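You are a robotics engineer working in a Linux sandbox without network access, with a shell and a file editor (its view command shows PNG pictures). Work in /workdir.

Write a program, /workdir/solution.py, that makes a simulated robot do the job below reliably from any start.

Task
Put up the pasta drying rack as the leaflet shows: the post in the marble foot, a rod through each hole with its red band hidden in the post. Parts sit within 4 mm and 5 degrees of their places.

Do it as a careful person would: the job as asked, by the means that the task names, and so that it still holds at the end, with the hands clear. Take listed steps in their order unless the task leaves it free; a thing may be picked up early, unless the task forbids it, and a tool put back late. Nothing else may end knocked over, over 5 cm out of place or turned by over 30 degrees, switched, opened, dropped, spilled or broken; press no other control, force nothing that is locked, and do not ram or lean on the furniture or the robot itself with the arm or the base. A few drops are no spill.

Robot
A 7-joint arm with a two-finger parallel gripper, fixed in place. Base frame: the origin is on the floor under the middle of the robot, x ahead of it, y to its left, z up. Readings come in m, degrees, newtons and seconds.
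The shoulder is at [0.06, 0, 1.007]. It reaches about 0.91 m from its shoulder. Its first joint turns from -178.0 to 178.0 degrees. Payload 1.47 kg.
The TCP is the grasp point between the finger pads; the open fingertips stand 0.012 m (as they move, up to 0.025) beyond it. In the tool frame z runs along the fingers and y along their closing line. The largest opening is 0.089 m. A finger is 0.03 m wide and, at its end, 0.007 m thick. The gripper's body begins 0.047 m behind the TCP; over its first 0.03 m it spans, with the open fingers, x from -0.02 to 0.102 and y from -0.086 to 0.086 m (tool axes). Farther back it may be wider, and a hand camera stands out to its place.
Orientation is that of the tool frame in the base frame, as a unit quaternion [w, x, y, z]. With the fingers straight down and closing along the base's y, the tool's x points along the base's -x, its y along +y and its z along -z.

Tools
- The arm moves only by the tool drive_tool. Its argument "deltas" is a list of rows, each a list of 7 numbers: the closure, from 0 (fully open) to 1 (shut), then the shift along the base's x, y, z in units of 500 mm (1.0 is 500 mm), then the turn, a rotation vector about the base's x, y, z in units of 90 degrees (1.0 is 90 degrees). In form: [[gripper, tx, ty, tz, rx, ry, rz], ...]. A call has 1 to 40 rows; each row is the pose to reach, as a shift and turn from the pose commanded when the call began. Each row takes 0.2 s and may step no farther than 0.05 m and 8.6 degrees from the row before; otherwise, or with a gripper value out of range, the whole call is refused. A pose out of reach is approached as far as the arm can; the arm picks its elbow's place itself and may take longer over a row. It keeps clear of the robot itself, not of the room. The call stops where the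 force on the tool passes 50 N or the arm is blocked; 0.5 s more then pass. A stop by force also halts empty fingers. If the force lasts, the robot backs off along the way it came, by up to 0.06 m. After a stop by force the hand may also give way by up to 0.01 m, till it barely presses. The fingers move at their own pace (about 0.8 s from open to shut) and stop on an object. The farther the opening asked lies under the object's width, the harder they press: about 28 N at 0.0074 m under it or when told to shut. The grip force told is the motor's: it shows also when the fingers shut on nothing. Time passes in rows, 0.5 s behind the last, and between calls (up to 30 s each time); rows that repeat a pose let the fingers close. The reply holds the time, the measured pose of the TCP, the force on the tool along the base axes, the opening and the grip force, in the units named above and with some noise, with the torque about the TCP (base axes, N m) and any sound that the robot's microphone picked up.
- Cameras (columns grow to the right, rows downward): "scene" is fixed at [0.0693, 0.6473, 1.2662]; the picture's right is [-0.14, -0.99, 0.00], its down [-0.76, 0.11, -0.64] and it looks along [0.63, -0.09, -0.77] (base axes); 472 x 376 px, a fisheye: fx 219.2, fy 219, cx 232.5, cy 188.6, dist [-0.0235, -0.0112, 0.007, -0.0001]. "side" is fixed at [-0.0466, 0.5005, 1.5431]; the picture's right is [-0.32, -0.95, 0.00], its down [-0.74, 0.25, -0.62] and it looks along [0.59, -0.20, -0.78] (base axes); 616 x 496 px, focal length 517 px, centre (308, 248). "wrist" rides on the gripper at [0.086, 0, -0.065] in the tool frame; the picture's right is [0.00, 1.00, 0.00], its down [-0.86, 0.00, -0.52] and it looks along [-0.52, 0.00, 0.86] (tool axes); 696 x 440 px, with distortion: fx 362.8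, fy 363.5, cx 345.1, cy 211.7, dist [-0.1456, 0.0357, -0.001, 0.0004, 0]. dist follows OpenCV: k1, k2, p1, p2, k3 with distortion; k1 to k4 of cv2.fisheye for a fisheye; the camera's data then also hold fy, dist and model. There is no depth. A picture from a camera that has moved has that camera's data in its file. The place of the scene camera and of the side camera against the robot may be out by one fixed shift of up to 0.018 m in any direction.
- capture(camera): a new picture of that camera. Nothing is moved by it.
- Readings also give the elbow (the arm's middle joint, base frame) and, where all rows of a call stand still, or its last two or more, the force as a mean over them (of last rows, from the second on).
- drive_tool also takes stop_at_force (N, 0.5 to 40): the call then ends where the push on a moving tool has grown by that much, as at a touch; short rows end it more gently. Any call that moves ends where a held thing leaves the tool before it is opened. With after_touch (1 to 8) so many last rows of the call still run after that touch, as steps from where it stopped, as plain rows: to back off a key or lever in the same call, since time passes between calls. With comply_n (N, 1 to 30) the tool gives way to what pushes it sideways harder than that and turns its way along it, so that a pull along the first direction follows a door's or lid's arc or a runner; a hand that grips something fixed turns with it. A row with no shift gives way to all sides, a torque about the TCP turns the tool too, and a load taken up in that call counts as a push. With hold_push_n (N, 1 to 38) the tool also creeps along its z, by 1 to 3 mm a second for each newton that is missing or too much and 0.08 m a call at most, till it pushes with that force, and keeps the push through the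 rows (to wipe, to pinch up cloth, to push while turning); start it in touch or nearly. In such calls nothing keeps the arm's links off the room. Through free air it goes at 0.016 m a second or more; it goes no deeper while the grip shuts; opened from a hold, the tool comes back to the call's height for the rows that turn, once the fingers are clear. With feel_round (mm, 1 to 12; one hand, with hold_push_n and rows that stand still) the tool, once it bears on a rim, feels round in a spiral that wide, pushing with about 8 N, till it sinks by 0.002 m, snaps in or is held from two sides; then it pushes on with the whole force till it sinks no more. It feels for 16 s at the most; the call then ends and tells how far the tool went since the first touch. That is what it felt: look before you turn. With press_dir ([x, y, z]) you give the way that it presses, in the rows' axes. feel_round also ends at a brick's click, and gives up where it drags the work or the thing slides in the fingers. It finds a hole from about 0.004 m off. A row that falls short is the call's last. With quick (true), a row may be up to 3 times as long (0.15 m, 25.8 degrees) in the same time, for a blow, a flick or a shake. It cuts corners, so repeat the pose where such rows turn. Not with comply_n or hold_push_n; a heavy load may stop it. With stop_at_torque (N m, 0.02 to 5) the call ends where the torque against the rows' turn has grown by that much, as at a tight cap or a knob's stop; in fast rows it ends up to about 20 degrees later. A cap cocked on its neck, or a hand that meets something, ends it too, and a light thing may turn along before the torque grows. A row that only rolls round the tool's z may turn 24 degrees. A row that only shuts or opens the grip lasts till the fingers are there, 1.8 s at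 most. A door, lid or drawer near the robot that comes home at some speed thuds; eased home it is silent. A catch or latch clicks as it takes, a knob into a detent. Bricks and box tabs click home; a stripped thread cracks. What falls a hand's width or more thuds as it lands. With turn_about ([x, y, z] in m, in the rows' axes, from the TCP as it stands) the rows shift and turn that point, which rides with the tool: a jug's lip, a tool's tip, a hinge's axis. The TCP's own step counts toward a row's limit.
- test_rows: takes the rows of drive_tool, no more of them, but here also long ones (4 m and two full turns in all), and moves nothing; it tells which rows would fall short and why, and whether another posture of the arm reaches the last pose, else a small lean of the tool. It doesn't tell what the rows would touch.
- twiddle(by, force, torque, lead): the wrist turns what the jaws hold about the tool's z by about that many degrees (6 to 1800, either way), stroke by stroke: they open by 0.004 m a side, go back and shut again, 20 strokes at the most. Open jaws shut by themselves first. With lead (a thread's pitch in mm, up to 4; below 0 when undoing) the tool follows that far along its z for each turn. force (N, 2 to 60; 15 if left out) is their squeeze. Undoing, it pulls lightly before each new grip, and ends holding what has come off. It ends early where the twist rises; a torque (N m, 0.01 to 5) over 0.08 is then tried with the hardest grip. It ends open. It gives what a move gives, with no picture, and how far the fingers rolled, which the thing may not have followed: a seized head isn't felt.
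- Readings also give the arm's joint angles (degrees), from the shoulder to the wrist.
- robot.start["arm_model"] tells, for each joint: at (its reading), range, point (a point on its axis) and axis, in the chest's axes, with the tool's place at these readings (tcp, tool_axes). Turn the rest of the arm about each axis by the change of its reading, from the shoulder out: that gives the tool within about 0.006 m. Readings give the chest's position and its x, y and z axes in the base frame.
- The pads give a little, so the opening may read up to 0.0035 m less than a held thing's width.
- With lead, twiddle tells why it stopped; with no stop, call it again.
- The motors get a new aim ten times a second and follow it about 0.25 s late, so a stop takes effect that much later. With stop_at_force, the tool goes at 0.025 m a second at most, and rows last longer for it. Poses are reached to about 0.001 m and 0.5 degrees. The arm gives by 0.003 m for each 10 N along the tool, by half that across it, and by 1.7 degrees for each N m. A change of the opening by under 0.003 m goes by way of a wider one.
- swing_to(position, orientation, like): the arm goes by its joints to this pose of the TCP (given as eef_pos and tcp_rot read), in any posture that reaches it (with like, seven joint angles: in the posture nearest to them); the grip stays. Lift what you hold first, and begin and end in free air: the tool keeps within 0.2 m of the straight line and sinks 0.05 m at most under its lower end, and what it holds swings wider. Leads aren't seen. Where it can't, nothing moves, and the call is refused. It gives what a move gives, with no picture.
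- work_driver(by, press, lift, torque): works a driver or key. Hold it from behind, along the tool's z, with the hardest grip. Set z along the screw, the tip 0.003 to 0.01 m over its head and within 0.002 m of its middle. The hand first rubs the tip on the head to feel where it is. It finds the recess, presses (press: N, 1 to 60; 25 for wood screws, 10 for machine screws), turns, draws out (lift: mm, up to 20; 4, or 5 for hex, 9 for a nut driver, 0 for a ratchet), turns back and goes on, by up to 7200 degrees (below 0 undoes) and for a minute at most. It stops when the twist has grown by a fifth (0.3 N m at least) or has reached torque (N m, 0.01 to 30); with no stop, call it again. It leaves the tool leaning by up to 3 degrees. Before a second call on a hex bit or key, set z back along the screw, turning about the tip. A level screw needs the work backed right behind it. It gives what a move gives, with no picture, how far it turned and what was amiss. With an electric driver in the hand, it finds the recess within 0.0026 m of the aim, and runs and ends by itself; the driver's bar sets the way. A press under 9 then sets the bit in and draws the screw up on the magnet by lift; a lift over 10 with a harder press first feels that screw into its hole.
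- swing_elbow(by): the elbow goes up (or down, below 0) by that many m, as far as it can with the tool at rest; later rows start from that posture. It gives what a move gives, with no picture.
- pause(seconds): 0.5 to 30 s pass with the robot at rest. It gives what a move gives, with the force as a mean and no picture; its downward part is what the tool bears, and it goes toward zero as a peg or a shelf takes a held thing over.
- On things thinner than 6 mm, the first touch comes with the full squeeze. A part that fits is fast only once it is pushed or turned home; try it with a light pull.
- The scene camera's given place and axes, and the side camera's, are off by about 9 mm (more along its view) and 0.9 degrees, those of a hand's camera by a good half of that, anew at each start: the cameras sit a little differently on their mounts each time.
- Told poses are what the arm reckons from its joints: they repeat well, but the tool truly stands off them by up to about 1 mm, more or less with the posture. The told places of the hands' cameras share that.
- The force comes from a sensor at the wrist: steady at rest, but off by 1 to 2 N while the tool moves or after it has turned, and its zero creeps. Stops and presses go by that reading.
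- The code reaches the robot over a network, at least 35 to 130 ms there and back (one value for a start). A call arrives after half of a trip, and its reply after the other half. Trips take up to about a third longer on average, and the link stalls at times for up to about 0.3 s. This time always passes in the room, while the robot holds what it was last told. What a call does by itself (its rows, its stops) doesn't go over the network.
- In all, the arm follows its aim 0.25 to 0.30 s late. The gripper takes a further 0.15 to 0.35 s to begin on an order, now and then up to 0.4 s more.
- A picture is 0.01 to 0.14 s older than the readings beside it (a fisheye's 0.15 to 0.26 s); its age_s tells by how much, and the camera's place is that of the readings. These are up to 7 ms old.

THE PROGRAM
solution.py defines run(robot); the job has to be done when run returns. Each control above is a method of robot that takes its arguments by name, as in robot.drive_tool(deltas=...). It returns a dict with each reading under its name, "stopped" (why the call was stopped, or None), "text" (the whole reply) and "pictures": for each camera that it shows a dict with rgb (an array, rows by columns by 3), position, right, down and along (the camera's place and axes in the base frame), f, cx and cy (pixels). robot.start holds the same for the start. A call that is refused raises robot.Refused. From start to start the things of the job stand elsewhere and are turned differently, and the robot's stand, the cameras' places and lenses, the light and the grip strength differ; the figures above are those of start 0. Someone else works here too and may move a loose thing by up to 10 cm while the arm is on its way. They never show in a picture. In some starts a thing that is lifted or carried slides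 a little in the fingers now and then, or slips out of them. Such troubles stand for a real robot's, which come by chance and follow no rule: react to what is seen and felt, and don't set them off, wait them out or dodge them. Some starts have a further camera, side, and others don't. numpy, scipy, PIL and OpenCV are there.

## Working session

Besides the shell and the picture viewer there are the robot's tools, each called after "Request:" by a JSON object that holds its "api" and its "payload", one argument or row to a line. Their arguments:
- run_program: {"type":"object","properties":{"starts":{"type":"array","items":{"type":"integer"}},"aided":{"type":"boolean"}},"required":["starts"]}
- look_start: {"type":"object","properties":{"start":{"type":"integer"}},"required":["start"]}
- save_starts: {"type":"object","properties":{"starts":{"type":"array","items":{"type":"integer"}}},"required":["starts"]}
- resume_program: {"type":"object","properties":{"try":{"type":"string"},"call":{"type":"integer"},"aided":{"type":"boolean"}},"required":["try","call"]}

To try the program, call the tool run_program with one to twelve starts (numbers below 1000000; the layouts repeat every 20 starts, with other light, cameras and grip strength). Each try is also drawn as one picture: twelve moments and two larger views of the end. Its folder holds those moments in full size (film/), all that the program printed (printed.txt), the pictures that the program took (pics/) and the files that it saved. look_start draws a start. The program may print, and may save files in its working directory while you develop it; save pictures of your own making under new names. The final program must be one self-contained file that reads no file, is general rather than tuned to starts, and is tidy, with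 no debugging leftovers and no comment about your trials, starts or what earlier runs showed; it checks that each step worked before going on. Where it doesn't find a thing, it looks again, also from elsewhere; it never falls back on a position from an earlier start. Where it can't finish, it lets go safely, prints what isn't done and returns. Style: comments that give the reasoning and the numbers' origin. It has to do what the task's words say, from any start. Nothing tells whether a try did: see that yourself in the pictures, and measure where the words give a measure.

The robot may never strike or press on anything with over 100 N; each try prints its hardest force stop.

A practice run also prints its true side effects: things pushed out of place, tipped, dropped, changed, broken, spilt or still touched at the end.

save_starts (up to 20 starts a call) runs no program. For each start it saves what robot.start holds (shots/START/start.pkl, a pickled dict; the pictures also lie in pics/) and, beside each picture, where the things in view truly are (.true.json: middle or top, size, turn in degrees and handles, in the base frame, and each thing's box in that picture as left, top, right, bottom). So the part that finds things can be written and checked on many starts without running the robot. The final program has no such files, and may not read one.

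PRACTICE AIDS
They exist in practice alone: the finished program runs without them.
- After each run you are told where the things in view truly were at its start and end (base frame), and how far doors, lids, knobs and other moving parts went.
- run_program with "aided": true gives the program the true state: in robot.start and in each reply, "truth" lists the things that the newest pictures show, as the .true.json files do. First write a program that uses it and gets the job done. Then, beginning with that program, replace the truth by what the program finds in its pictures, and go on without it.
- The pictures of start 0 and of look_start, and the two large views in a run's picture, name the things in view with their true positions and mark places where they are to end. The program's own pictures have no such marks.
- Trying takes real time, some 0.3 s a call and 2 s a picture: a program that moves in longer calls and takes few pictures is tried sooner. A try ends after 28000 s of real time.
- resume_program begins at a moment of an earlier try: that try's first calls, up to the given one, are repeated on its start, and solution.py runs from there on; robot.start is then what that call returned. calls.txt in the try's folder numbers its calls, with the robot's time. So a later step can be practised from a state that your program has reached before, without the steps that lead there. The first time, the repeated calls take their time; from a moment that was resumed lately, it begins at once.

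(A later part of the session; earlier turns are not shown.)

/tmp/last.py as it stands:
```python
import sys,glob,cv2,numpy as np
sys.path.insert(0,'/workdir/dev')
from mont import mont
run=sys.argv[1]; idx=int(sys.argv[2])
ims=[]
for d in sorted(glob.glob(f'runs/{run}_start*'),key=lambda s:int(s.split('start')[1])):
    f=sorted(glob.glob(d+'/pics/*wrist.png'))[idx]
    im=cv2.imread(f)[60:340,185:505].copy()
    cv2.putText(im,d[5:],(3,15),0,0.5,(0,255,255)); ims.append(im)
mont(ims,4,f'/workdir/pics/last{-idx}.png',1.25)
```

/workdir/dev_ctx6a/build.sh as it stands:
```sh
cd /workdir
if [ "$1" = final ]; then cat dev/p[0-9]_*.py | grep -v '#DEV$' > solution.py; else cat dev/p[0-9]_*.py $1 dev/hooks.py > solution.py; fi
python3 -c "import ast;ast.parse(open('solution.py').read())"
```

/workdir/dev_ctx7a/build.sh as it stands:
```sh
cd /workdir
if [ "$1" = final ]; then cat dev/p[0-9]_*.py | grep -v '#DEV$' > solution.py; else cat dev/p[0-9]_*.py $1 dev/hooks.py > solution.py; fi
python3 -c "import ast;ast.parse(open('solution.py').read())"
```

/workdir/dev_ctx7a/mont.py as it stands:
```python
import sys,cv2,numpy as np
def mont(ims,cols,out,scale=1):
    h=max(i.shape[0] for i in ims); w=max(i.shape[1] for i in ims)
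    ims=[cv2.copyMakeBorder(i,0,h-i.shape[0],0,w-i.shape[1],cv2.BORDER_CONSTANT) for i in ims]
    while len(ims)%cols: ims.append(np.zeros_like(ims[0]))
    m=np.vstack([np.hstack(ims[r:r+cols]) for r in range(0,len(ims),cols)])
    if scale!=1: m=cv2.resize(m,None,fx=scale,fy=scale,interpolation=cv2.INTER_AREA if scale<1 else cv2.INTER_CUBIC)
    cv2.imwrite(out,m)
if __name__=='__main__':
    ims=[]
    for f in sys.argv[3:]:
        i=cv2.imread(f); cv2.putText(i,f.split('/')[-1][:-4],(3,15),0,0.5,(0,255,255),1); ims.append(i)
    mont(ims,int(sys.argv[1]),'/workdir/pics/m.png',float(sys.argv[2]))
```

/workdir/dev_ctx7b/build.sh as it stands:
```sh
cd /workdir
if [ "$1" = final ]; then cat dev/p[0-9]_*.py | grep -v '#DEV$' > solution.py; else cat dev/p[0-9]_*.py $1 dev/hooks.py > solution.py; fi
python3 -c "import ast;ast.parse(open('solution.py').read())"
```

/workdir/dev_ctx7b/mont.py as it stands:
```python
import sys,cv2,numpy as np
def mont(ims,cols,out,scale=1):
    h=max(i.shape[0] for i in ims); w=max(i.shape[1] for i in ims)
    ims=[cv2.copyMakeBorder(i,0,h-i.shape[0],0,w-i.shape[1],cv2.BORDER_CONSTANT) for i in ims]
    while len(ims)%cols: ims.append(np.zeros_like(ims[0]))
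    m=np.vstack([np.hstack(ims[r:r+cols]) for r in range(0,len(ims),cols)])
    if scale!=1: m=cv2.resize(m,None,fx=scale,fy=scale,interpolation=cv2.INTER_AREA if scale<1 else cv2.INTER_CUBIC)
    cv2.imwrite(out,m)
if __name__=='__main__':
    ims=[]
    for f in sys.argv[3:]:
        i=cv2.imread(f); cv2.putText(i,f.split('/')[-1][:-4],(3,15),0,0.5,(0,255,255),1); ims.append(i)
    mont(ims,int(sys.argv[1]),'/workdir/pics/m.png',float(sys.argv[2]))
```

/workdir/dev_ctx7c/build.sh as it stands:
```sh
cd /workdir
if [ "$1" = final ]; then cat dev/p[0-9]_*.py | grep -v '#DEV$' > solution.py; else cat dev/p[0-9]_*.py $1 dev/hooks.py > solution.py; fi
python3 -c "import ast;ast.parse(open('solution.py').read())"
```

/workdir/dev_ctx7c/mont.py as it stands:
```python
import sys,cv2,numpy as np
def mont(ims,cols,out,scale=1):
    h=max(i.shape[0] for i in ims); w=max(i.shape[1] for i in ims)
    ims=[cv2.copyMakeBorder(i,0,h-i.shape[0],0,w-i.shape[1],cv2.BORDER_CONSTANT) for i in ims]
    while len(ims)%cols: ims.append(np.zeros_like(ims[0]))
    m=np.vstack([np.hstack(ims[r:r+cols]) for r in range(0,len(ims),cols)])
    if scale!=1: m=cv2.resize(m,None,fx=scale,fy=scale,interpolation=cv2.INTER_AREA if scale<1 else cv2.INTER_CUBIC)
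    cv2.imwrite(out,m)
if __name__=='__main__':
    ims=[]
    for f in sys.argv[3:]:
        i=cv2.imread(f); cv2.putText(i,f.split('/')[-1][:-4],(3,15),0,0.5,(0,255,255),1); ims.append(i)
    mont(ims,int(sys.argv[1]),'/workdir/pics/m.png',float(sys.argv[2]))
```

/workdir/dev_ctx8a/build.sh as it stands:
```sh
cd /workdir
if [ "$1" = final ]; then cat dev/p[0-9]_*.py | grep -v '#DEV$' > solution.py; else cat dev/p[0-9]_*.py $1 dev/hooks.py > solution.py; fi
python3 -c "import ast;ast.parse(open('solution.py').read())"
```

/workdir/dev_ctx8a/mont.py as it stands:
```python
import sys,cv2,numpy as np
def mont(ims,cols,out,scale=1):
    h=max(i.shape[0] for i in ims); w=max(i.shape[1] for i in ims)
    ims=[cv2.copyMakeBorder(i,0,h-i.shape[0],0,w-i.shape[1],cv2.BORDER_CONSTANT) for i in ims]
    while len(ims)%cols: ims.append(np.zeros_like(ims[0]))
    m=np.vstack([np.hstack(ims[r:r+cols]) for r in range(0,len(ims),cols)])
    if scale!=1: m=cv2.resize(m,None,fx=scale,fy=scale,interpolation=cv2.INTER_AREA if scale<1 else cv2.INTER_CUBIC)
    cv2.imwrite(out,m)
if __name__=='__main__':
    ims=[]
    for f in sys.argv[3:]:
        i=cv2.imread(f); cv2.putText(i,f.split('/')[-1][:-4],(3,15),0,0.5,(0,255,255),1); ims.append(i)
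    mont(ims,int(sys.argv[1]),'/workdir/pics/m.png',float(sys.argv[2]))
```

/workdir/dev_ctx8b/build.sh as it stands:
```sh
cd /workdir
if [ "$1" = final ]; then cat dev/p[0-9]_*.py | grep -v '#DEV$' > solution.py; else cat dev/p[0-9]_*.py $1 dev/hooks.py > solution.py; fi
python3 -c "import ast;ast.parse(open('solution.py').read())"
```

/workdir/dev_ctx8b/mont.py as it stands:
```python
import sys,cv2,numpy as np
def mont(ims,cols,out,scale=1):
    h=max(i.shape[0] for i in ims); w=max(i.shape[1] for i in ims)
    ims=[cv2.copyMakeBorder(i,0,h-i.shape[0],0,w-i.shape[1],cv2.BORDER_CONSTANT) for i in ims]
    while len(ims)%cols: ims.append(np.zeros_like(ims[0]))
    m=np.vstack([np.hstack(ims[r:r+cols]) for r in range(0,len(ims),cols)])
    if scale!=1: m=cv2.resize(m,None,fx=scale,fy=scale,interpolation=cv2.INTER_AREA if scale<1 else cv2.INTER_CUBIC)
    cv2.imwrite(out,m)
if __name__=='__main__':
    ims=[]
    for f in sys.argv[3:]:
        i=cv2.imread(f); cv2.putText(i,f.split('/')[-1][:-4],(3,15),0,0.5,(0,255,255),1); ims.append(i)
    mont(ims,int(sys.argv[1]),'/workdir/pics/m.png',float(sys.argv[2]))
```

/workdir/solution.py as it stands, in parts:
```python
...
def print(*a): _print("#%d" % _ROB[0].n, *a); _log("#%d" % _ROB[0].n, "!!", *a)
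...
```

View /workdir/pics/last1.png

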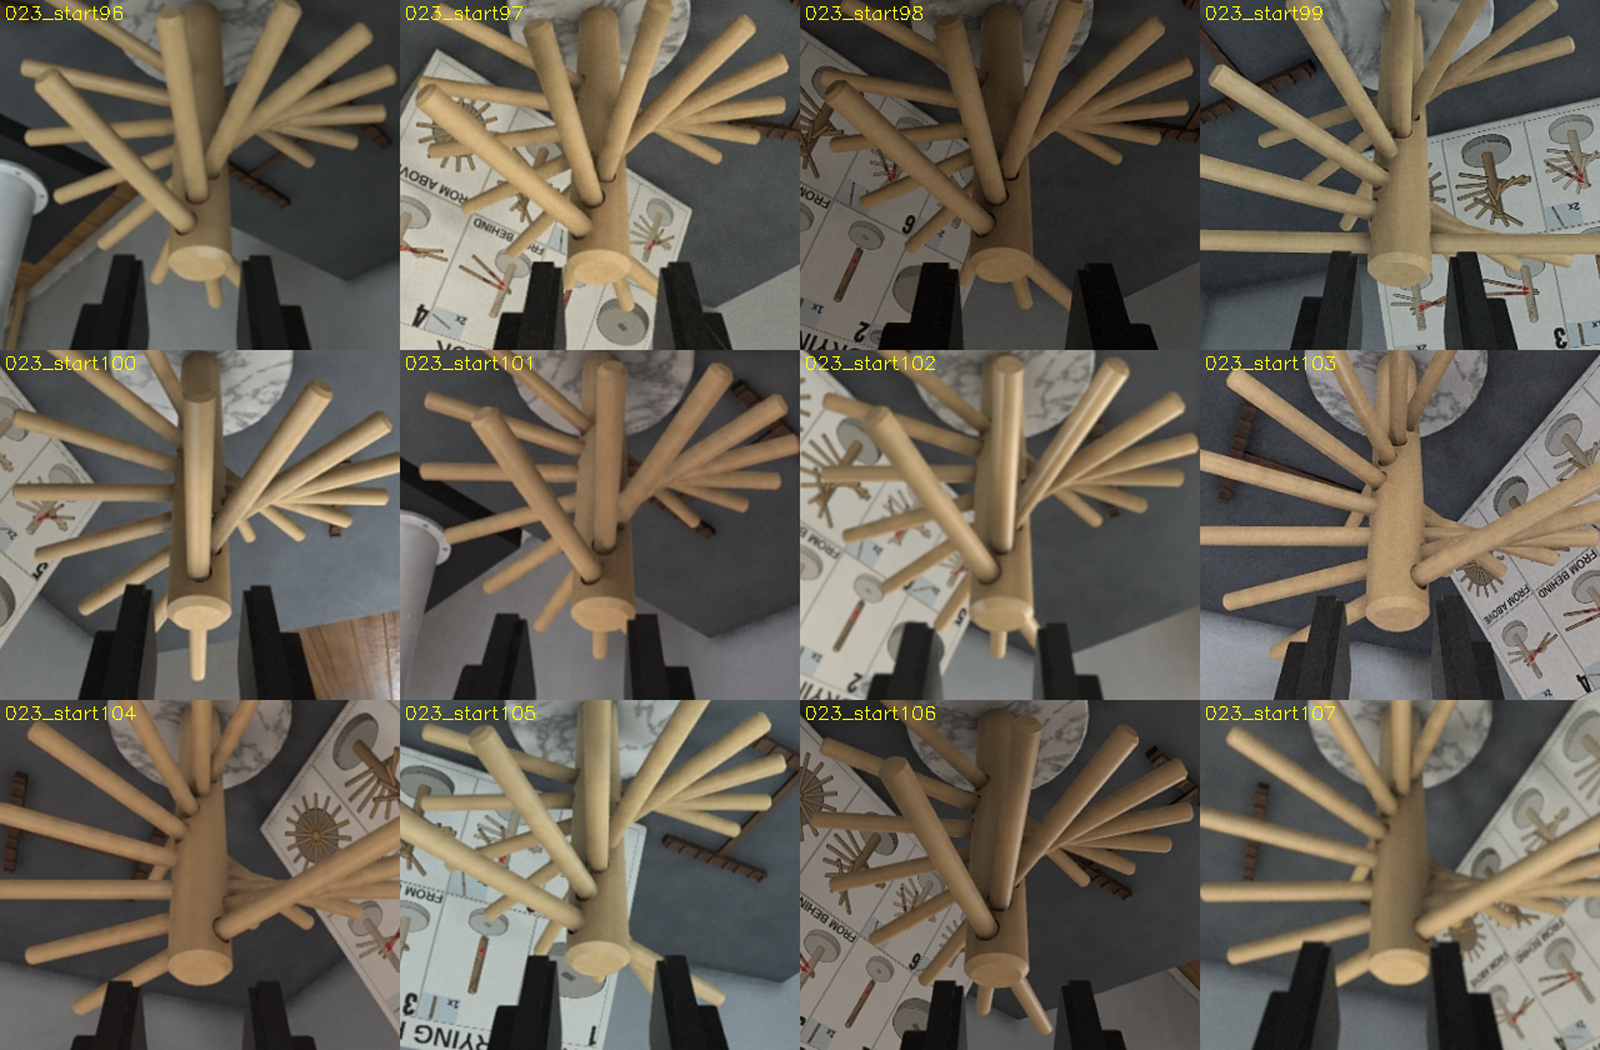

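View /workdir/pics/last2.png

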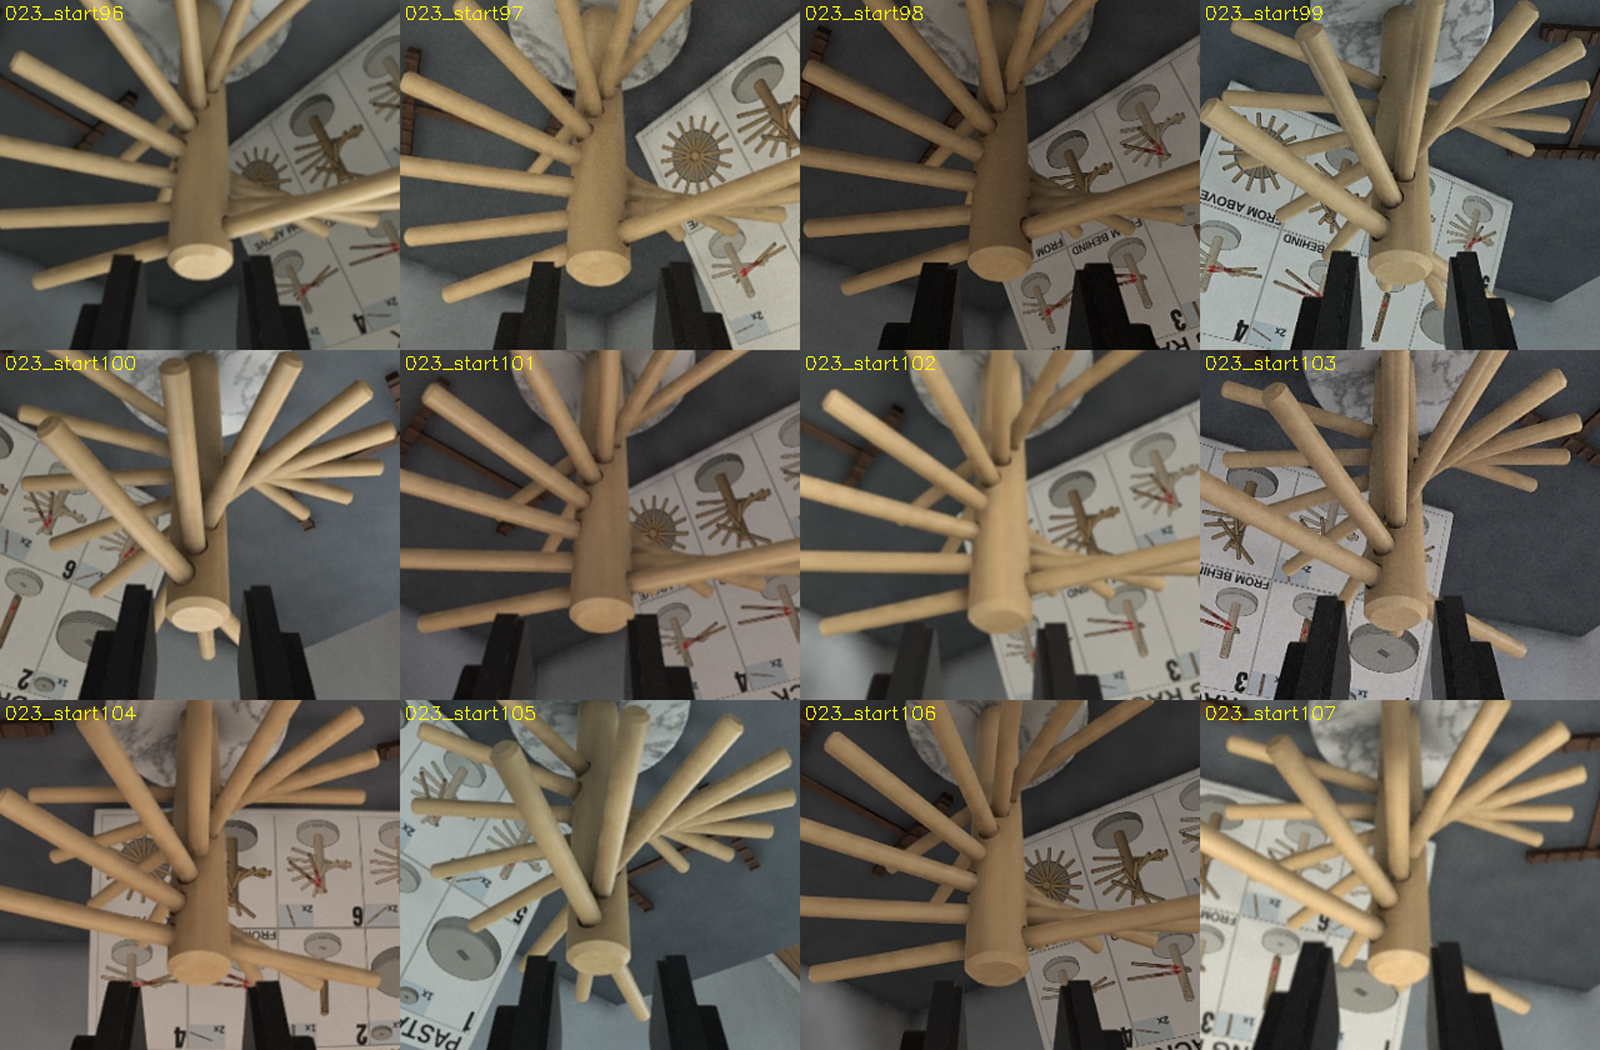

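```bash
cd /workdir; sh dev/build.sh final; diff dev_ctx8a/solution_022.py solution.py; awk 'length>100' solution.py; grep -n -i "trace\|#DEV\|open(\|pickle\|truth" solution.py; python3 -c "import solution; print(solution.HIDDEN, solution.FLUSH)"
```

```text
1176a1177,1182
>                 if abs(self.offset(k)) < POST_R / 2:
>                     # Balanced, it lies flat. Knowing that makes the fit good to 0.5 mm; else
>                     # a slope and a turn look alike, and the turn seems to shift the ends.
>                     rod.pose = home * Pose(self.offset(k) * Z)
>                     turned = [rod.pose * Pose(R=turn(X * angle)) for angle in (-2, -1, 1, 2)]
>                     refit(views, rod, turned, (1, 0.5, 5, 2, 0.02, 0.01), self.rack)
1285c1291,1292
< HIDDEN = POST_R - BAND_HALF     # a rod may be this far from home before its band shows
---
> # This far from home, a rod's band reaches the rim of its hole, and the post's outline.
> HIDDEN, FLUSH = np.sqrt(POST_R ** 2 - ROD_R ** 2) - BAND_HALF, POST_R - BAND_HALF
1327a1335
>         self.allowed = HIDDEN   # how far from home a rod may be in the finished rack
1767c1775
<         looks = zip(np.linspace(within, HIDDEN, 5), (0, 0, 10, -10, 0))
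---
>         looks = zip(np.linspace(within, FLUSH, 5), (0, 0, 10, -10, 0))
1810c1818
<                 self.centre_rod(k, HIDDEN / 2)      # the other half is for the look's error
---
>                 self.centre_rod(k, HIDDEN)
1812c1820
<             elif abs(self.offset(k)) > HIDDEN and not arm.load:
---
>             elif abs(self.offset(k)) > FLUSH and not arm.load:
1818,1819c1826,1828
<         a look after which nothing was touched counts."""
<         for _ in range(3):
---
>         a look after which nothing was touched counts, and each is a little less strict."""
>         for _ in range(5):
>             self.allowed = min(self.allowed + 0.0002, FLUSH)
1821,1822c1830,1831
<             astray = [k for k in self.placed if abs(self.offset(k)) > HIDDEN]
<             if sum(self.centre_rod(k, HIDDEN) for k in astray) == 0 and not self.undone():
---
>             astray = [k for k in self.placed if abs(self.offset(k)) > self.allowed]
>             if sum(self.centre_rod(k, self.allowed) for k in astray) == 0 and not self.undone():
1832c1841
<             elif abs(self.offset(k)) > HIDDEN:
---
>             elif abs(self.offset(k)) > FLUSH:
0.0009705627484771391 0.0019999999999999983
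```

Request:
{"api": "run_program", "payload": {
  "starts": [108,109,110,111,112,113,114,115,116,117,118,119]
}}

```text
start 108: the program ran to its end; ended at 889 s after 414 calls; force stops 0; side effects: none; picture: runs/024_start108/film.png
truly, at the start (base frame, m): rack post middle [0.462, -0.395, 0.758], turned -90.0 degrees; drying rod middle [0.41, 0.246, 0.758], turned -96.0 degrees; drying rod middle [0.405, 0.202, 0.758], turned -96.0 degrees; drying rod middle [0.4, 0.157, 0.758], turned -96.0 degrees; drying rod middle [0.396, 0.112, 0.758], turned -96.0 degrees; drying rod middle [0.408, -0.197, 0.758], turned -88.0 degrees; drying rod middle [0.41, -0.242, 0.758], turned -88.0 degrees; drying rod middle [0.412, -0.286, 0.758], turned -88.0 degrees; drying rod middle [0.413, -0.331, 0.758], turned -88.0 degrees; rod rest middle [0.411, -0.265, 0.748], turned -88.0 degrees
truly, at the end (base frame, m): rack post middle [0.515, -0.04, 0.889], turned -90.0 degrees; drying rod middle [0.514, -0.04, 0.933], turned 68.0 degrees; drying rod middle [0.516, -0.04, 0.914], turned 46.0 degrees; drying rod middle [0.516, -0.04, 0.895], turned 23.0 degrees; drying rod middle [0.516, -0.04, 0.876], turned 1.0 degrees; drying rod middle [0.515, -0.04, 0.952], turned -89.0 degrees; drying rod middle [0.516, -0.039, 0.971], turned 113.0 degrees; drying rod middle [0.515, -0.04, 0.99], turned 135.0 degrees; drying rod middle [0.516, -0.039, 1.009], turned 158.0 degrees; marble foot middle [0.515, -0.04, 0.756], turned -90.0 degrees; rod rest middle [0.403, 0.179, 0.748], turned -95.0 degrees; leaflet middle [0.761, -0.036, 0.873], turned -102.0 degrees
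The rack is up.

start 109: the program ran to its end; ended at 848 s after 384 calls; force stops 0; side effects: none; picture: runs/024_start109/film.png
truly, at the start (base frame, m): rack post middle [0.748, 0.118, 0.758], turned -45.0 degrees; drying rod middle [0.267, 0.569, 0.758], turned -44.0 degrees; drying rod middle [0.299, 0.538, 0.758], turned -44.0 degrees; drying rod middle [0.331, 0.507, 0.758], turned -44.0 degrees; drying rod middle [0.364, 0.475, 0.758], turned -44.0 degrees; drying rod middle [0.619, 0.312, 0.758], turned -44.0 degrees; drying rod middle [0.652, 0.281, 0.758], turned -44.0 degrees; drying rod middle [0.684, 0.25, 0.758], turned -44.0 degrees; drying rod middle [0.717, 0.218, 0.758], turned -44.0 degrees; rod rest middle [0.669, 0.264, 0.748], turned -44.0 degrees; marble foot middle [0.534, 0.407, 0.756], turned -45.0 degrees
truly, at the end (base frame, m): rack post middle [0.534, 0.407, 0.889], turned -45.0 degrees; drying rod middle [0.534, 0.406, 0.933], turned -67.0 degrees; drying rod middle [0.535, 0.407, 0.914], turned -90.0 degrees; drying rod middle [0.534, 0.407, 0.895], turned -112.0 degrees; drying rod middle [0.535, 0.406, 0.876], turned -134.0 degrees; drying rod middle [0.535, 0.407, 0.952], turned -44.0 degrees; drying rod middle [0.534, 0.407, 0.971], turned -22.0 degrees; drying rod middle [0.534, 0.407, 0.99], turned 1.0 degrees; drying rod middle [0.534, 0.407, 1.009], turned 23.0 degrees; marble foot middle [0.534, 0.407, 0.756], turned -45.0 degrees; rod rest middle [0.669, 0.264, 0.748], turned -44.0 degrees
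The rack is up.

start 110: the program ran to its end; ended at 725 s after 340 calls; force stops 0; side effects: none; picture: runs/024_start110/film.png
truly, at the start (base frame, m): rack post middle [0.677, 0.118, 0.758], turned -45.0 degrees; drying rod middle [0.196, 0.579, 0.758], turned -47.0 degrees; drying rod middle [0.227, 0.546, 0.758], turned -47.0 degrees; drying rod middle [0.257, 0.513, 0.758], turned -47.0 degrees; drying rod middle [0.288, 0.48, 0.758], turned -47.0 degrees; drying rod middle [0.54, 0.259, 0.758], turned -48.0 degrees; drying rod middle [0.57, 0.225, 0.758], turned -48.0 degrees; drying rod middle [0.6, 0.192, 0.758], turned -48.0 degrees; drying rod middle [0.63, 0.158, 0.758], turned -48.0 degrees; rod rest middle [0.586, 0.208, 0.748], turned -48.0 degrees; marble foot middle [0.463, 0.407, 0.756], turned -45.0 degrees
truly, at the end (base frame, m): rack post middle [0.463, 0.407, 0.889], turned -45.0 degrees; drying rod middle [0.463, 0.407, 0.933], turned -68.0 degrees; drying rod middle [0.463, 0.406, 0.914], turned 90.0 degrees; drying rod middle [0.463, 0.407, 0.895], turned -112.0 degrees; drying rod middle [0.463, 0.408, 0.876], turned -135.0 degrees; drying rod middle [0.463, 0.407, 0.952], turned -45.0 degrees; drying rod middle [0.464, 0.407, 0.971], turned 158.0 degrees; drying rod middle [0.463, 0.406, 0.99], turned 0.0 degrees; drying rod middle [0.464, 0.407, 1.009], turned 23.0 degrees; marble foot middle [0.463, 0.407, 0.756], turned -45.0 degrees; rod rest middle [0.586, 0.208, 0.748], turned -48.0 degrees
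The rack is up.

start 111: the program ran to its end; ended at 1020 s after 468 calls; force stops 0; side effects: none; picture: runs/024_start111/film.png
truly, at the start (base frame, m): rack post middle [0.712, 0.012, 0.758], turned -45.0 degrees; drying rod middle [0.218, 0.443, 0.758], turned -38.0 degrees; drying rod middle [0.253, 0.416, 0.758], turned -38.0 degrees; drying rod middle [0.289, 0.388, 0.758], turned -38.0 degrees; drying rod middle [0.324, 0.36, 0.758], turned -38.0 degrees; drying rod middle [0.551, 0.147, 0.758], turned -30.0 degrees; drying rod middle [0.59, 0.124, 0.758], turned -30.0 degrees; drying rod middle [0.629, 0.101, 0.758], turned -30.0 degrees; drying rod middle [0.668, 0.078, 0.758], turned -30.0 degrees; rod rest middle [0.61, 0.112, 0.748], turned -30.0 degrees
truly, at the end (base frame, m): rack post middle [0.499, 0.3, 0.889], turned -44.0 degrees; drying rod middle [0.498, 0.3, 1.009], turned 23.0 degrees; drying rod middle [0.499, 0.3, 0.914], turned 89.0 degrees; drying rod middle [0.499, 0.3, 0.895], turned 66.0 degrees; drying rod middle [0.499, 0.3, 0.876], turned 46.0 degrees; drying rod middle [0.499, 0.301, 0.933], turned -66.0 degrees; drying rod middle [0.499, 0.3, 0.952], turned -44.0 degrees; drying rod middle [0.499, 0.3, 0.971], turned 158.0 degrees; drying rod middle [0.499, 0.3, 0.99], turned 1.0 degrees; marble foot middle [0.499, 0.301, 0.756], turned -45.0 degrees; rod rest middle [0.611, 0.112, 0.748], turned -30.0 degrees
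Setback: a move fell short.
Setback: the part sits askew in the fingers.
The rack is up.

start 112: the program ran to its end; ended at 698 s after 342 calls; force stops 0; side effects: none; picture: runs/024_start112/film.png
truly, at the start (base frame, m): rack post middle [0.412, -0.395, 0.758], turned -90.0 degrees; drying rod middle [0.437, 0.244, 0.758], turned -99.0 degrees; drying rod middle [0.43, 0.2, 0.758], turned -99.0 degrees; drying rod middle [0.422, 0.156, 0.758], turned -99.0 degrees; drying rod middle [0.415, 0.111, 0.758], turned -99.0 degrees; drying rod middle [0.401, -0.182, 0.758], turned -86.0 degrees; drying rod middle [0.404, -0.227, 0.758], turned -86.0 degrees; drying rod middle [0.407, -0.272, 0.758], turned -86.0 degrees; drying rod middle [0.41, -0.317, 0.758], turned -86.0 degrees; marble foot middle [0.465, -0.04, 0.756], turned -90.0 degrees; rod rest middle [0.406, -0.25, 0.748], turned -86.0 degrees; leaflet middle [0.755, -0.03, 0.873], turned -88.0 degrees; rod rest middle [0.426, 0.177, 0.748], turned -99.0 degrees
truly, at the end (base frame, m): rack post middle [0.465, -0.04, 0.889], turned 90.0 degrees; drying rod middle [0.465, -0.041, 1.009], turned -23.0 degrees; drying rod middle [0.465, -0.04, 0.914], turned 43.0 degrees; drying rod middle [0.466, -0.041, 0.895], turned -158.0 degrees; drying rod middle [0.465, -0.04, 0.876], turned 0.0 degrees; drying rod middle [0.466, -0.04, 0.933], turned 68.0 degrees; drying rod middle [0.465, -0.04, 0.952], turned 90.0 degrees; drying rod middle [0.465, -0.039, 0.971], turned 112.0 degrees; drying rod middle [0.465, -0.039, 0.99], turned 135.0 degrees; leaflet middle [0.755, -0.03, 0.873], turned -88.0 degrees; marble foot middle [0.465, -0.04, 0.756], turned -90.0 degrees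; rod rest middle [0.426, 0.177, 0.748], turned -99.0 degrees
The rack is up.

start 113: the program ran to its end; ended at 744 s after 354 calls; force stops 0; side effects: none; picture: runs/024_start113/film.png
truly, at the start (base frame, m): rack post middle [0.642, 0.082, 0.758], turned -45.0 degrees; drying rod middle [0.207, 0.577, 0.758], turned -52.0 degrees; drying rod middle [0.235, 0.541, 0.758], turned -52.0 degrees; drying rod middle [0.262, 0.506, 0.758], turned -52.0 degrees; drying rod middle [0.29, 0.471, 0.758], turned -52.0 degrees; drying rod middle [0.54, 0.313, 0.758], turned -43.0 degrees; drying rod middle [0.573, 0.282, 0.758], turned -43.0 degrees; drying rod middle [0.605, 0.251, 0.758], turned -43.0 degrees; drying rod middle [0.638, 0.22, 0.758], turned -43.0 degrees
truly, at the end (base frame, m): rack post middle [0.428, 0.372, 0.889], turned -45.0 degrees; drying rod middle [0.427, 0.372, 0.933], turned -67.0 degrees; drying rod middle [0.428, 0.372, 0.914], turned 90.0 degrees; drying rod middle [0.428, 0.372, 0.895], turned -112.0 degrees; drying rod middle [0.429, 0.371, 0.876], turned -135.0 degrees; drying rod middle [0.429, 0.372, 0.952], turned -45.0 degrees; drying rod middle [0.428, 0.371, 0.971], turned 158.0 degrees; drying rod middle [0.427, 0.373, 0.99], turned 0.0 degrees; drying rod middle [0.428, 0.371, 1.009], turned 23.0 degrees; marble foot middle [0.428, 0.371, 0.756], turned -45.0 degrees; rod rest middle [0.59, 0.266, 0.748], turned -43.0 degrees; rod rest middle [0.249, 0.523, 0.748], turned -52.0 degrees
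The rack is up.

start 114: the program ran to its end; ended at 736 s after 338 calls; force stops 0; side effects: none; picture: runs/024_start114/film.png
truly, at the start (base frame, m): rack post middle [0.748, 0.047, 0.758], turned -45.0 degrees; drying rod middle [0.283, 0.525, 0.758], turned -65.0 degrees; drying rod middle [0.302, 0.484, 0.758], turned -65.0 degrees; drying rod middle [0.32, 0.443, 0.758], turned -65.0 degrees; drying rod middle [0.339, 0.403, 0.758], turned -65.0 degrees; drying rod middle [0.6, 0.223, 0.758], turned -45.0 degrees; drying rod middle [0.631, 0.191, 0.758], turned -45.0 degrees; drying rod middle [0.663, 0.16, 0.758], turned -45.0 degrees; drying rod middle [0.695, 0.128, 0.758], turned -45.0 degrees
truly, at the end (base frame, m): rack post middle [0.534, 0.336, 0.889], turned -45.0 degrees; drying rod middle [0.535, 0.337, 0.933], turned 113.0 degrees; drying rod middle [0.535, 0.337, 0.914], turned 90.0 degrees; drying rod middle [0.535, 0.337, 0.895], turned 68.0 degrees; drying rod middle [0.534, 0.336, 0.876], turned -134.0 degrees; drying rod middle [0.534, 0.336, 0.952], turned -44.0 degrees; drying rod middle [0.533, 0.336, 0.971], turned -22.0 degrees; drying rod middle [0.533, 0.336, 0.99], turned 1.0 degrees; drying rod middle [0.533, 0.336, 1.009], turned 23.0 degrees; marble foot middle [0.534, 0.336, 0.756], turned -45.0 degrees; rod rest middle [0.648, 0.175, 0.748], turned -45.0 degrees
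The rack is up.

start 115: the program ran to its end; ended at 771 s after 363 calls; force stops 0; side effects: none; picture: runs/024_start115/film.png
truly, at the start (base frame, m): rack post middle [0.412, -0.445, 0.758], turned -90.0 degrees; drying rod middle [0.473, 0.247, 0.758], turned -99.0 degrees; drying rod middle [0.465, 0.203, 0.758], turned -99.0 degrees; drying rod middle [0.458, 0.158, 0.758], turned -99.0 degrees; drying rod middle [0.45, 0.114, 0.758], turned -99.0 degrees; drying rod middle [0.432, -0.238, 0.758], turned -95.0 degrees; drying rod middle [0.428, -0.283, 0.758], turned -95.0 degrees; drying rod middle [0.424, -0.328, 0.758], turned -95.0 degrees; drying rod middle [0.42, -0.373, 0.758], turned -95.0 degrees; marble foot middle [0.465, -0.09, 0.756], turned -90.0 degrees; rod rest middle [0.426, -0.307, 0.748], turned -95.0 degrees; leaflet middle [0.716, -0.201, 0.873], turned -100.0 degrees; rod rest middle [0.461, 0.179, 0.748], turned -99.0 degrees
truly, at the end (base frame, m): rack post middle [0.465, -0.09, 0.889], turned 90.0 degrees; drying rod middle [0.465, -0.091, 1.009], turned -22.0 degrees; drying rod middle [0.465, -0.091, 0.933], turned 67.0 degrees; drying rod middle [0.465, -0.091, 0.914], turned 45.0 degrees; drying rod middle [0.466, -0.091, 0.895], turned 23.0 degrees; drying rod middle [0.465, -0.09, 0.876], turned -180.0 degrees; drying rod middle [0.466, -0.09, 0.952], turned 90.0 degrees; drying rod middle [0.465, -0.09, 0.971], turned -67.0 degrees; drying rod middle [0.465, -0.09, 0.99], turned -45.0 degrees; leaflet middle [0.716, -0.201, 0.873], turned -100.0 degrees; marble foot middle [0.465, -0.09, 0.756], turned -90.0 degrees; rod rest middle [0.461, 0.179, 0.748], turned -99.0 degrees
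The rack is up.

start 116: the program ran to its end; ended at 825 s after 385 calls; force stops 0; side effects: none; picture: runs/024_start116/film.png
truly, at the start (base frame, m): rack post middle [0.412, -0.395, 0.758], turned -90.0 degrees; drying rod middle [0.375, 0.259, 0.758], turned -68.0 degrees; drying rod middle [0.392, 0.217, 0.758], turned -68.0 degrees; drying rod middle [0.409, 0.176, 0.758], turned -68.0 degrees; drying rod middle [0.426, 0.134, 0.758], turned -68.0 degrees; drying rod middle [0.393, -0.192, 0.758], turned -92.0 degrees; drying rod middle [0.392, -0.237, 0.758], turned -92.0 degrees; drying rod middle [0.39, -0.282, 0.758], turned -92.0 degrees; drying rod middle [0.388, -0.327, 0.758], turned -92.0 degrees; marble foot middle [0.465, -0.04, 0.756], turned -90.0 degrees; leaflet middle [0.718, -0.004, 0.873], turned -90.0 degrees; rod rest middle [0.391, -0.26, 0.748], turned -92.0 degrees; rod rest middle [0.401, 0.195, 0.748], turned -68.0 degrees
truly, at the end (base frame, m): rack post middle [0.465, -0.04, 0.889], turned 90.0 degrees; drying rod middle [0.464, -0.04, 0.933], turned 68.0 degrees; drying rod middle [0.465, -0.04, 0.914], turned 45.0 degrees; drying rod middle [0.465, -0.04, 0.895], turned 22.0 degrees; drying rod middle [0.465, -0.041, 0.876], turned 0.0 degrees; drying rod middle [0.465, -0.04, 0.952], turned 90.0 degrees; drying rod middle [0.464, -0.04, 0.971], turned -67.0 degrees; drying rod middle [0.465, -0.039, 0.99], turned 135.0 degrees; drying rod middle [0.465, -0.04, 1.009], turned 158.0 degrees; leaflet middle [0.718, -0.004, 0.873], turned -90.0 degrees; marble foot middle [0.465, -0.04, 0.756], turned -90.0 degrees; rod rest middle [0.401, 0.195, 0.748], turned -68.0 degrees
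The rack is up.

start 117: the program ran to its end; ended at 836 s after 390 calls; force stops 0; side effects: none; picture: runs/024_start117/film.png
truly, at the start (base frame, m): rack post middle [0.462, -0.445, 0.758], turned -90.0 degrees; drying rod middle [0.406, 0.229, 0.758], turned -65.0 degrees; drying rod middle [0.425, 0.189, 0.758], turned -65.0 degrees; drying rod middle [0.444, 0.148, 0.758], turned -65.0 degrees; drying rod middle [0.463, 0.107, 0.758], turned -65.0 degrees; drying rod middle [0.464, -0.231, 0.758], turned -77.0 degrees; drying rod middle [0.474, -0.275, 0.758], turned -77.0 degrees; drying rod middle [0.485, -0.319, 0.758], turned -77.0 degrees; drying rod middle [0.495, -0.362, 0.758], turned -77.0 degrees; rod rest middle [0.435, 0.167, 0.748], turned -65.0 degrees; marble foot middle [0.515, -0.09, 0.756], turned -90.0 degrees; leaflet middle [0.772, -0.01, 0.873], turned -98.0 degrees
truly, at the end (base frame, m): rack post middle [0.515, -0.09, 0.889], turned -90.0 degrees; drying rod middle [0.515, -0.089, 0.933], turned 68.0 degrees; drying rod middle [0.515, -0.09, 0.914], turned 46.0 degrees; drying rod middle [0.515, -0.09, 0.895], turned 24.0 degrees; drying rod middle [0.515, -0.09, 0.876], turned 0.0 degrees; drying rod middle [0.516, -0.09, 0.952], turned -89.0 degrees; drying rod middle [0.515, -0.089, 0.971], turned -67.0 degrees; drying rod middle [0.515, -0.089, 0.99], turned 136.0 degrees; drying rod middle [0.515, -0.09, 1.009], turned 158.0 degrees; marble foot middle [0.515, -0.09, 0.756], turned -90.0 degrees; rod rest middle [0.435, 0.167, 0.748], turned -65.0 degrees; leaflet middle [0.772, -0.01, 0.873], turned -98.0 degrees
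Setback: the part has left the fingers.
The rack is up.

start 118: the program ran to its end; ended at 683 s after 321 calls; force stops 0; side effects: none; picture: runs/024_start118/film.png
truly, at the start (base frame, m): rack post middle [0.783, 0.082, 0.758], turned -45.0 degrees; drying rod middle [0.271, 0.513, 0.758], turned -18.0 degrees; drying rod middle [0.314, 0.5, 0.758], turned -18.0 degrees; drying rod middle [0.357, 0.486, 0.758], turned -18.0 degrees; drying rod middle [0.4, 0.472, 0.758], turned -18.0 degrees; drying rod middle [0.633, 0.244, 0.758], turned -39.0 degrees; drying rod middle [0.668, 0.215, 0.758], turned -39.0 degrees; drying rod middle [0.703, 0.187, 0.758], turned -39.0 degrees; drying rod middle [0.738, 0.159, 0.758], turned -39.0 degrees; rod rest middle [0.686, 0.2, 0.748], turned -39.0 degrees
truly, at the end (base frame, m): rack post middle [0.569, 0.372, 0.889], turned -45.0 degrees; drying rod middle [0.569, 0.372, 0.933], turned 113.0 degrees; drying rod middle [0.57, 0.372, 0.914], turned -90.0 degrees; drying rod middle [0.57, 0.372, 0.895], turned -113.0 degrees; drying rod middle [0.57, 0.372, 0.876], turned -135.0 degrees; drying rod middle [0.569, 0.372, 0.952], turned -45.0 degrees; drying rod middle [0.569, 0.372, 0.971], turned -22.0 degrees; drying rod middle [0.569, 0.372, 0.99], turned 0.0 degrees; drying rod middle [0.569, 0.373, 1.009], turned 23.0 degrees; marble foot middle [0.569, 0.371, 0.756], turned -45.0 degrees; rod rest middle [0.336, 0.493, 0.748], turned -18.0 degrees
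The rack is up.

start 119: the program ran to its end; ended at 781 s after 361 calls; force stops 0; side effects: none; picture: runs/024_start119/film.png
truly, at the start (base frame, m): rack post middle [0.462, -0.495, 0.758], turned -90.0 degrees; drying rod middle [0.475, 0.169, 0.758], turned -63.0 degrees; drying rod middle [0.495, 0.129, 0.758], turned -63.0 degrees; drying rod middle [0.515, 0.089, 0.758], turned -63.0 degrees; drying rod middle [0.536, 0.049, 0.758], turned -63.0 degrees; drying rod middle [0.455, -0.274, 0.758], turned -87.0 degrees; drying rod middle [0.458, -0.319, 0.758], turned -87.0 degrees; drying rod middle [0.46, -0.364, 0.758], turned -87.0 degrees; drying rod middle [0.463, -0.409, 0.758], turned -87.0 degrees; marble foot middle [0.515, -0.14, 0.756], turned -90.0 degrees; rod rest middle [0.506, 0.108, 0.748], turned -63.0 degrees
truly, at the end (base frame, m): rack post middle [0.515, -0.14, 0.889], turned -90.0 degrees; drying rod middle [0.516, -0.141, 1.009], turned -23.0 degrees; drying rod middle [0.517, -0.141, 0.914], turned 45.0 degrees; drying rod middle [0.516, -0.141, 0.895], turned 23.0 degrees; drying rod middle [0.516, -0.141, 0.876], turned 1.0 degrees; drying rod middle [0.516, -0.14, 0.933], turned -112.0 degrees; drying rod middle [0.515, -0.14, 0.952], turned -90.0 degrees; drying rod middle [0.515, -0.141, 0.971], turned 113.0 degrees; drying rod middle [0.515, -0.14, 0.99], turned 135.0 degrees; marble foot middle [0.515, -0.14, 0.756], turned -90.0 degrees; rod rest middle [0.459, -0.342, 0.748], turned -87.0 degrees
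The rack is up.
```

```bash
cd /workdir; cp solution.py dev_ctx8b/solution_024.py; python3 /tmp/last.py 024 -1; python3 /tmp/last.py 024 -2; cat > /tmp/all.py <<'E'
import sys,glob,cv2,numpy as np
sys.path.insert(0,'/workdir/dev')
from mont import mont
for s in (111,117):
    ims=[]
    for f in sorted(glob.glob(f'runs/024_start{s}/pics/*wrist.png')):
        im=cv2.resize(cv2.imread(f),None,fx=0.27,fy=0.27,interpolation=cv2.INTER_AREA)
        cv2.putText(im,f.split('/')[-1][:3],(3,13),0,0.45,(0,255,255)); ims.append(im)
    mont(ims,10,f'/workdir/pics/all{s}.png')
E
python3 /tmp/all.py
```

```text
(no output)
```

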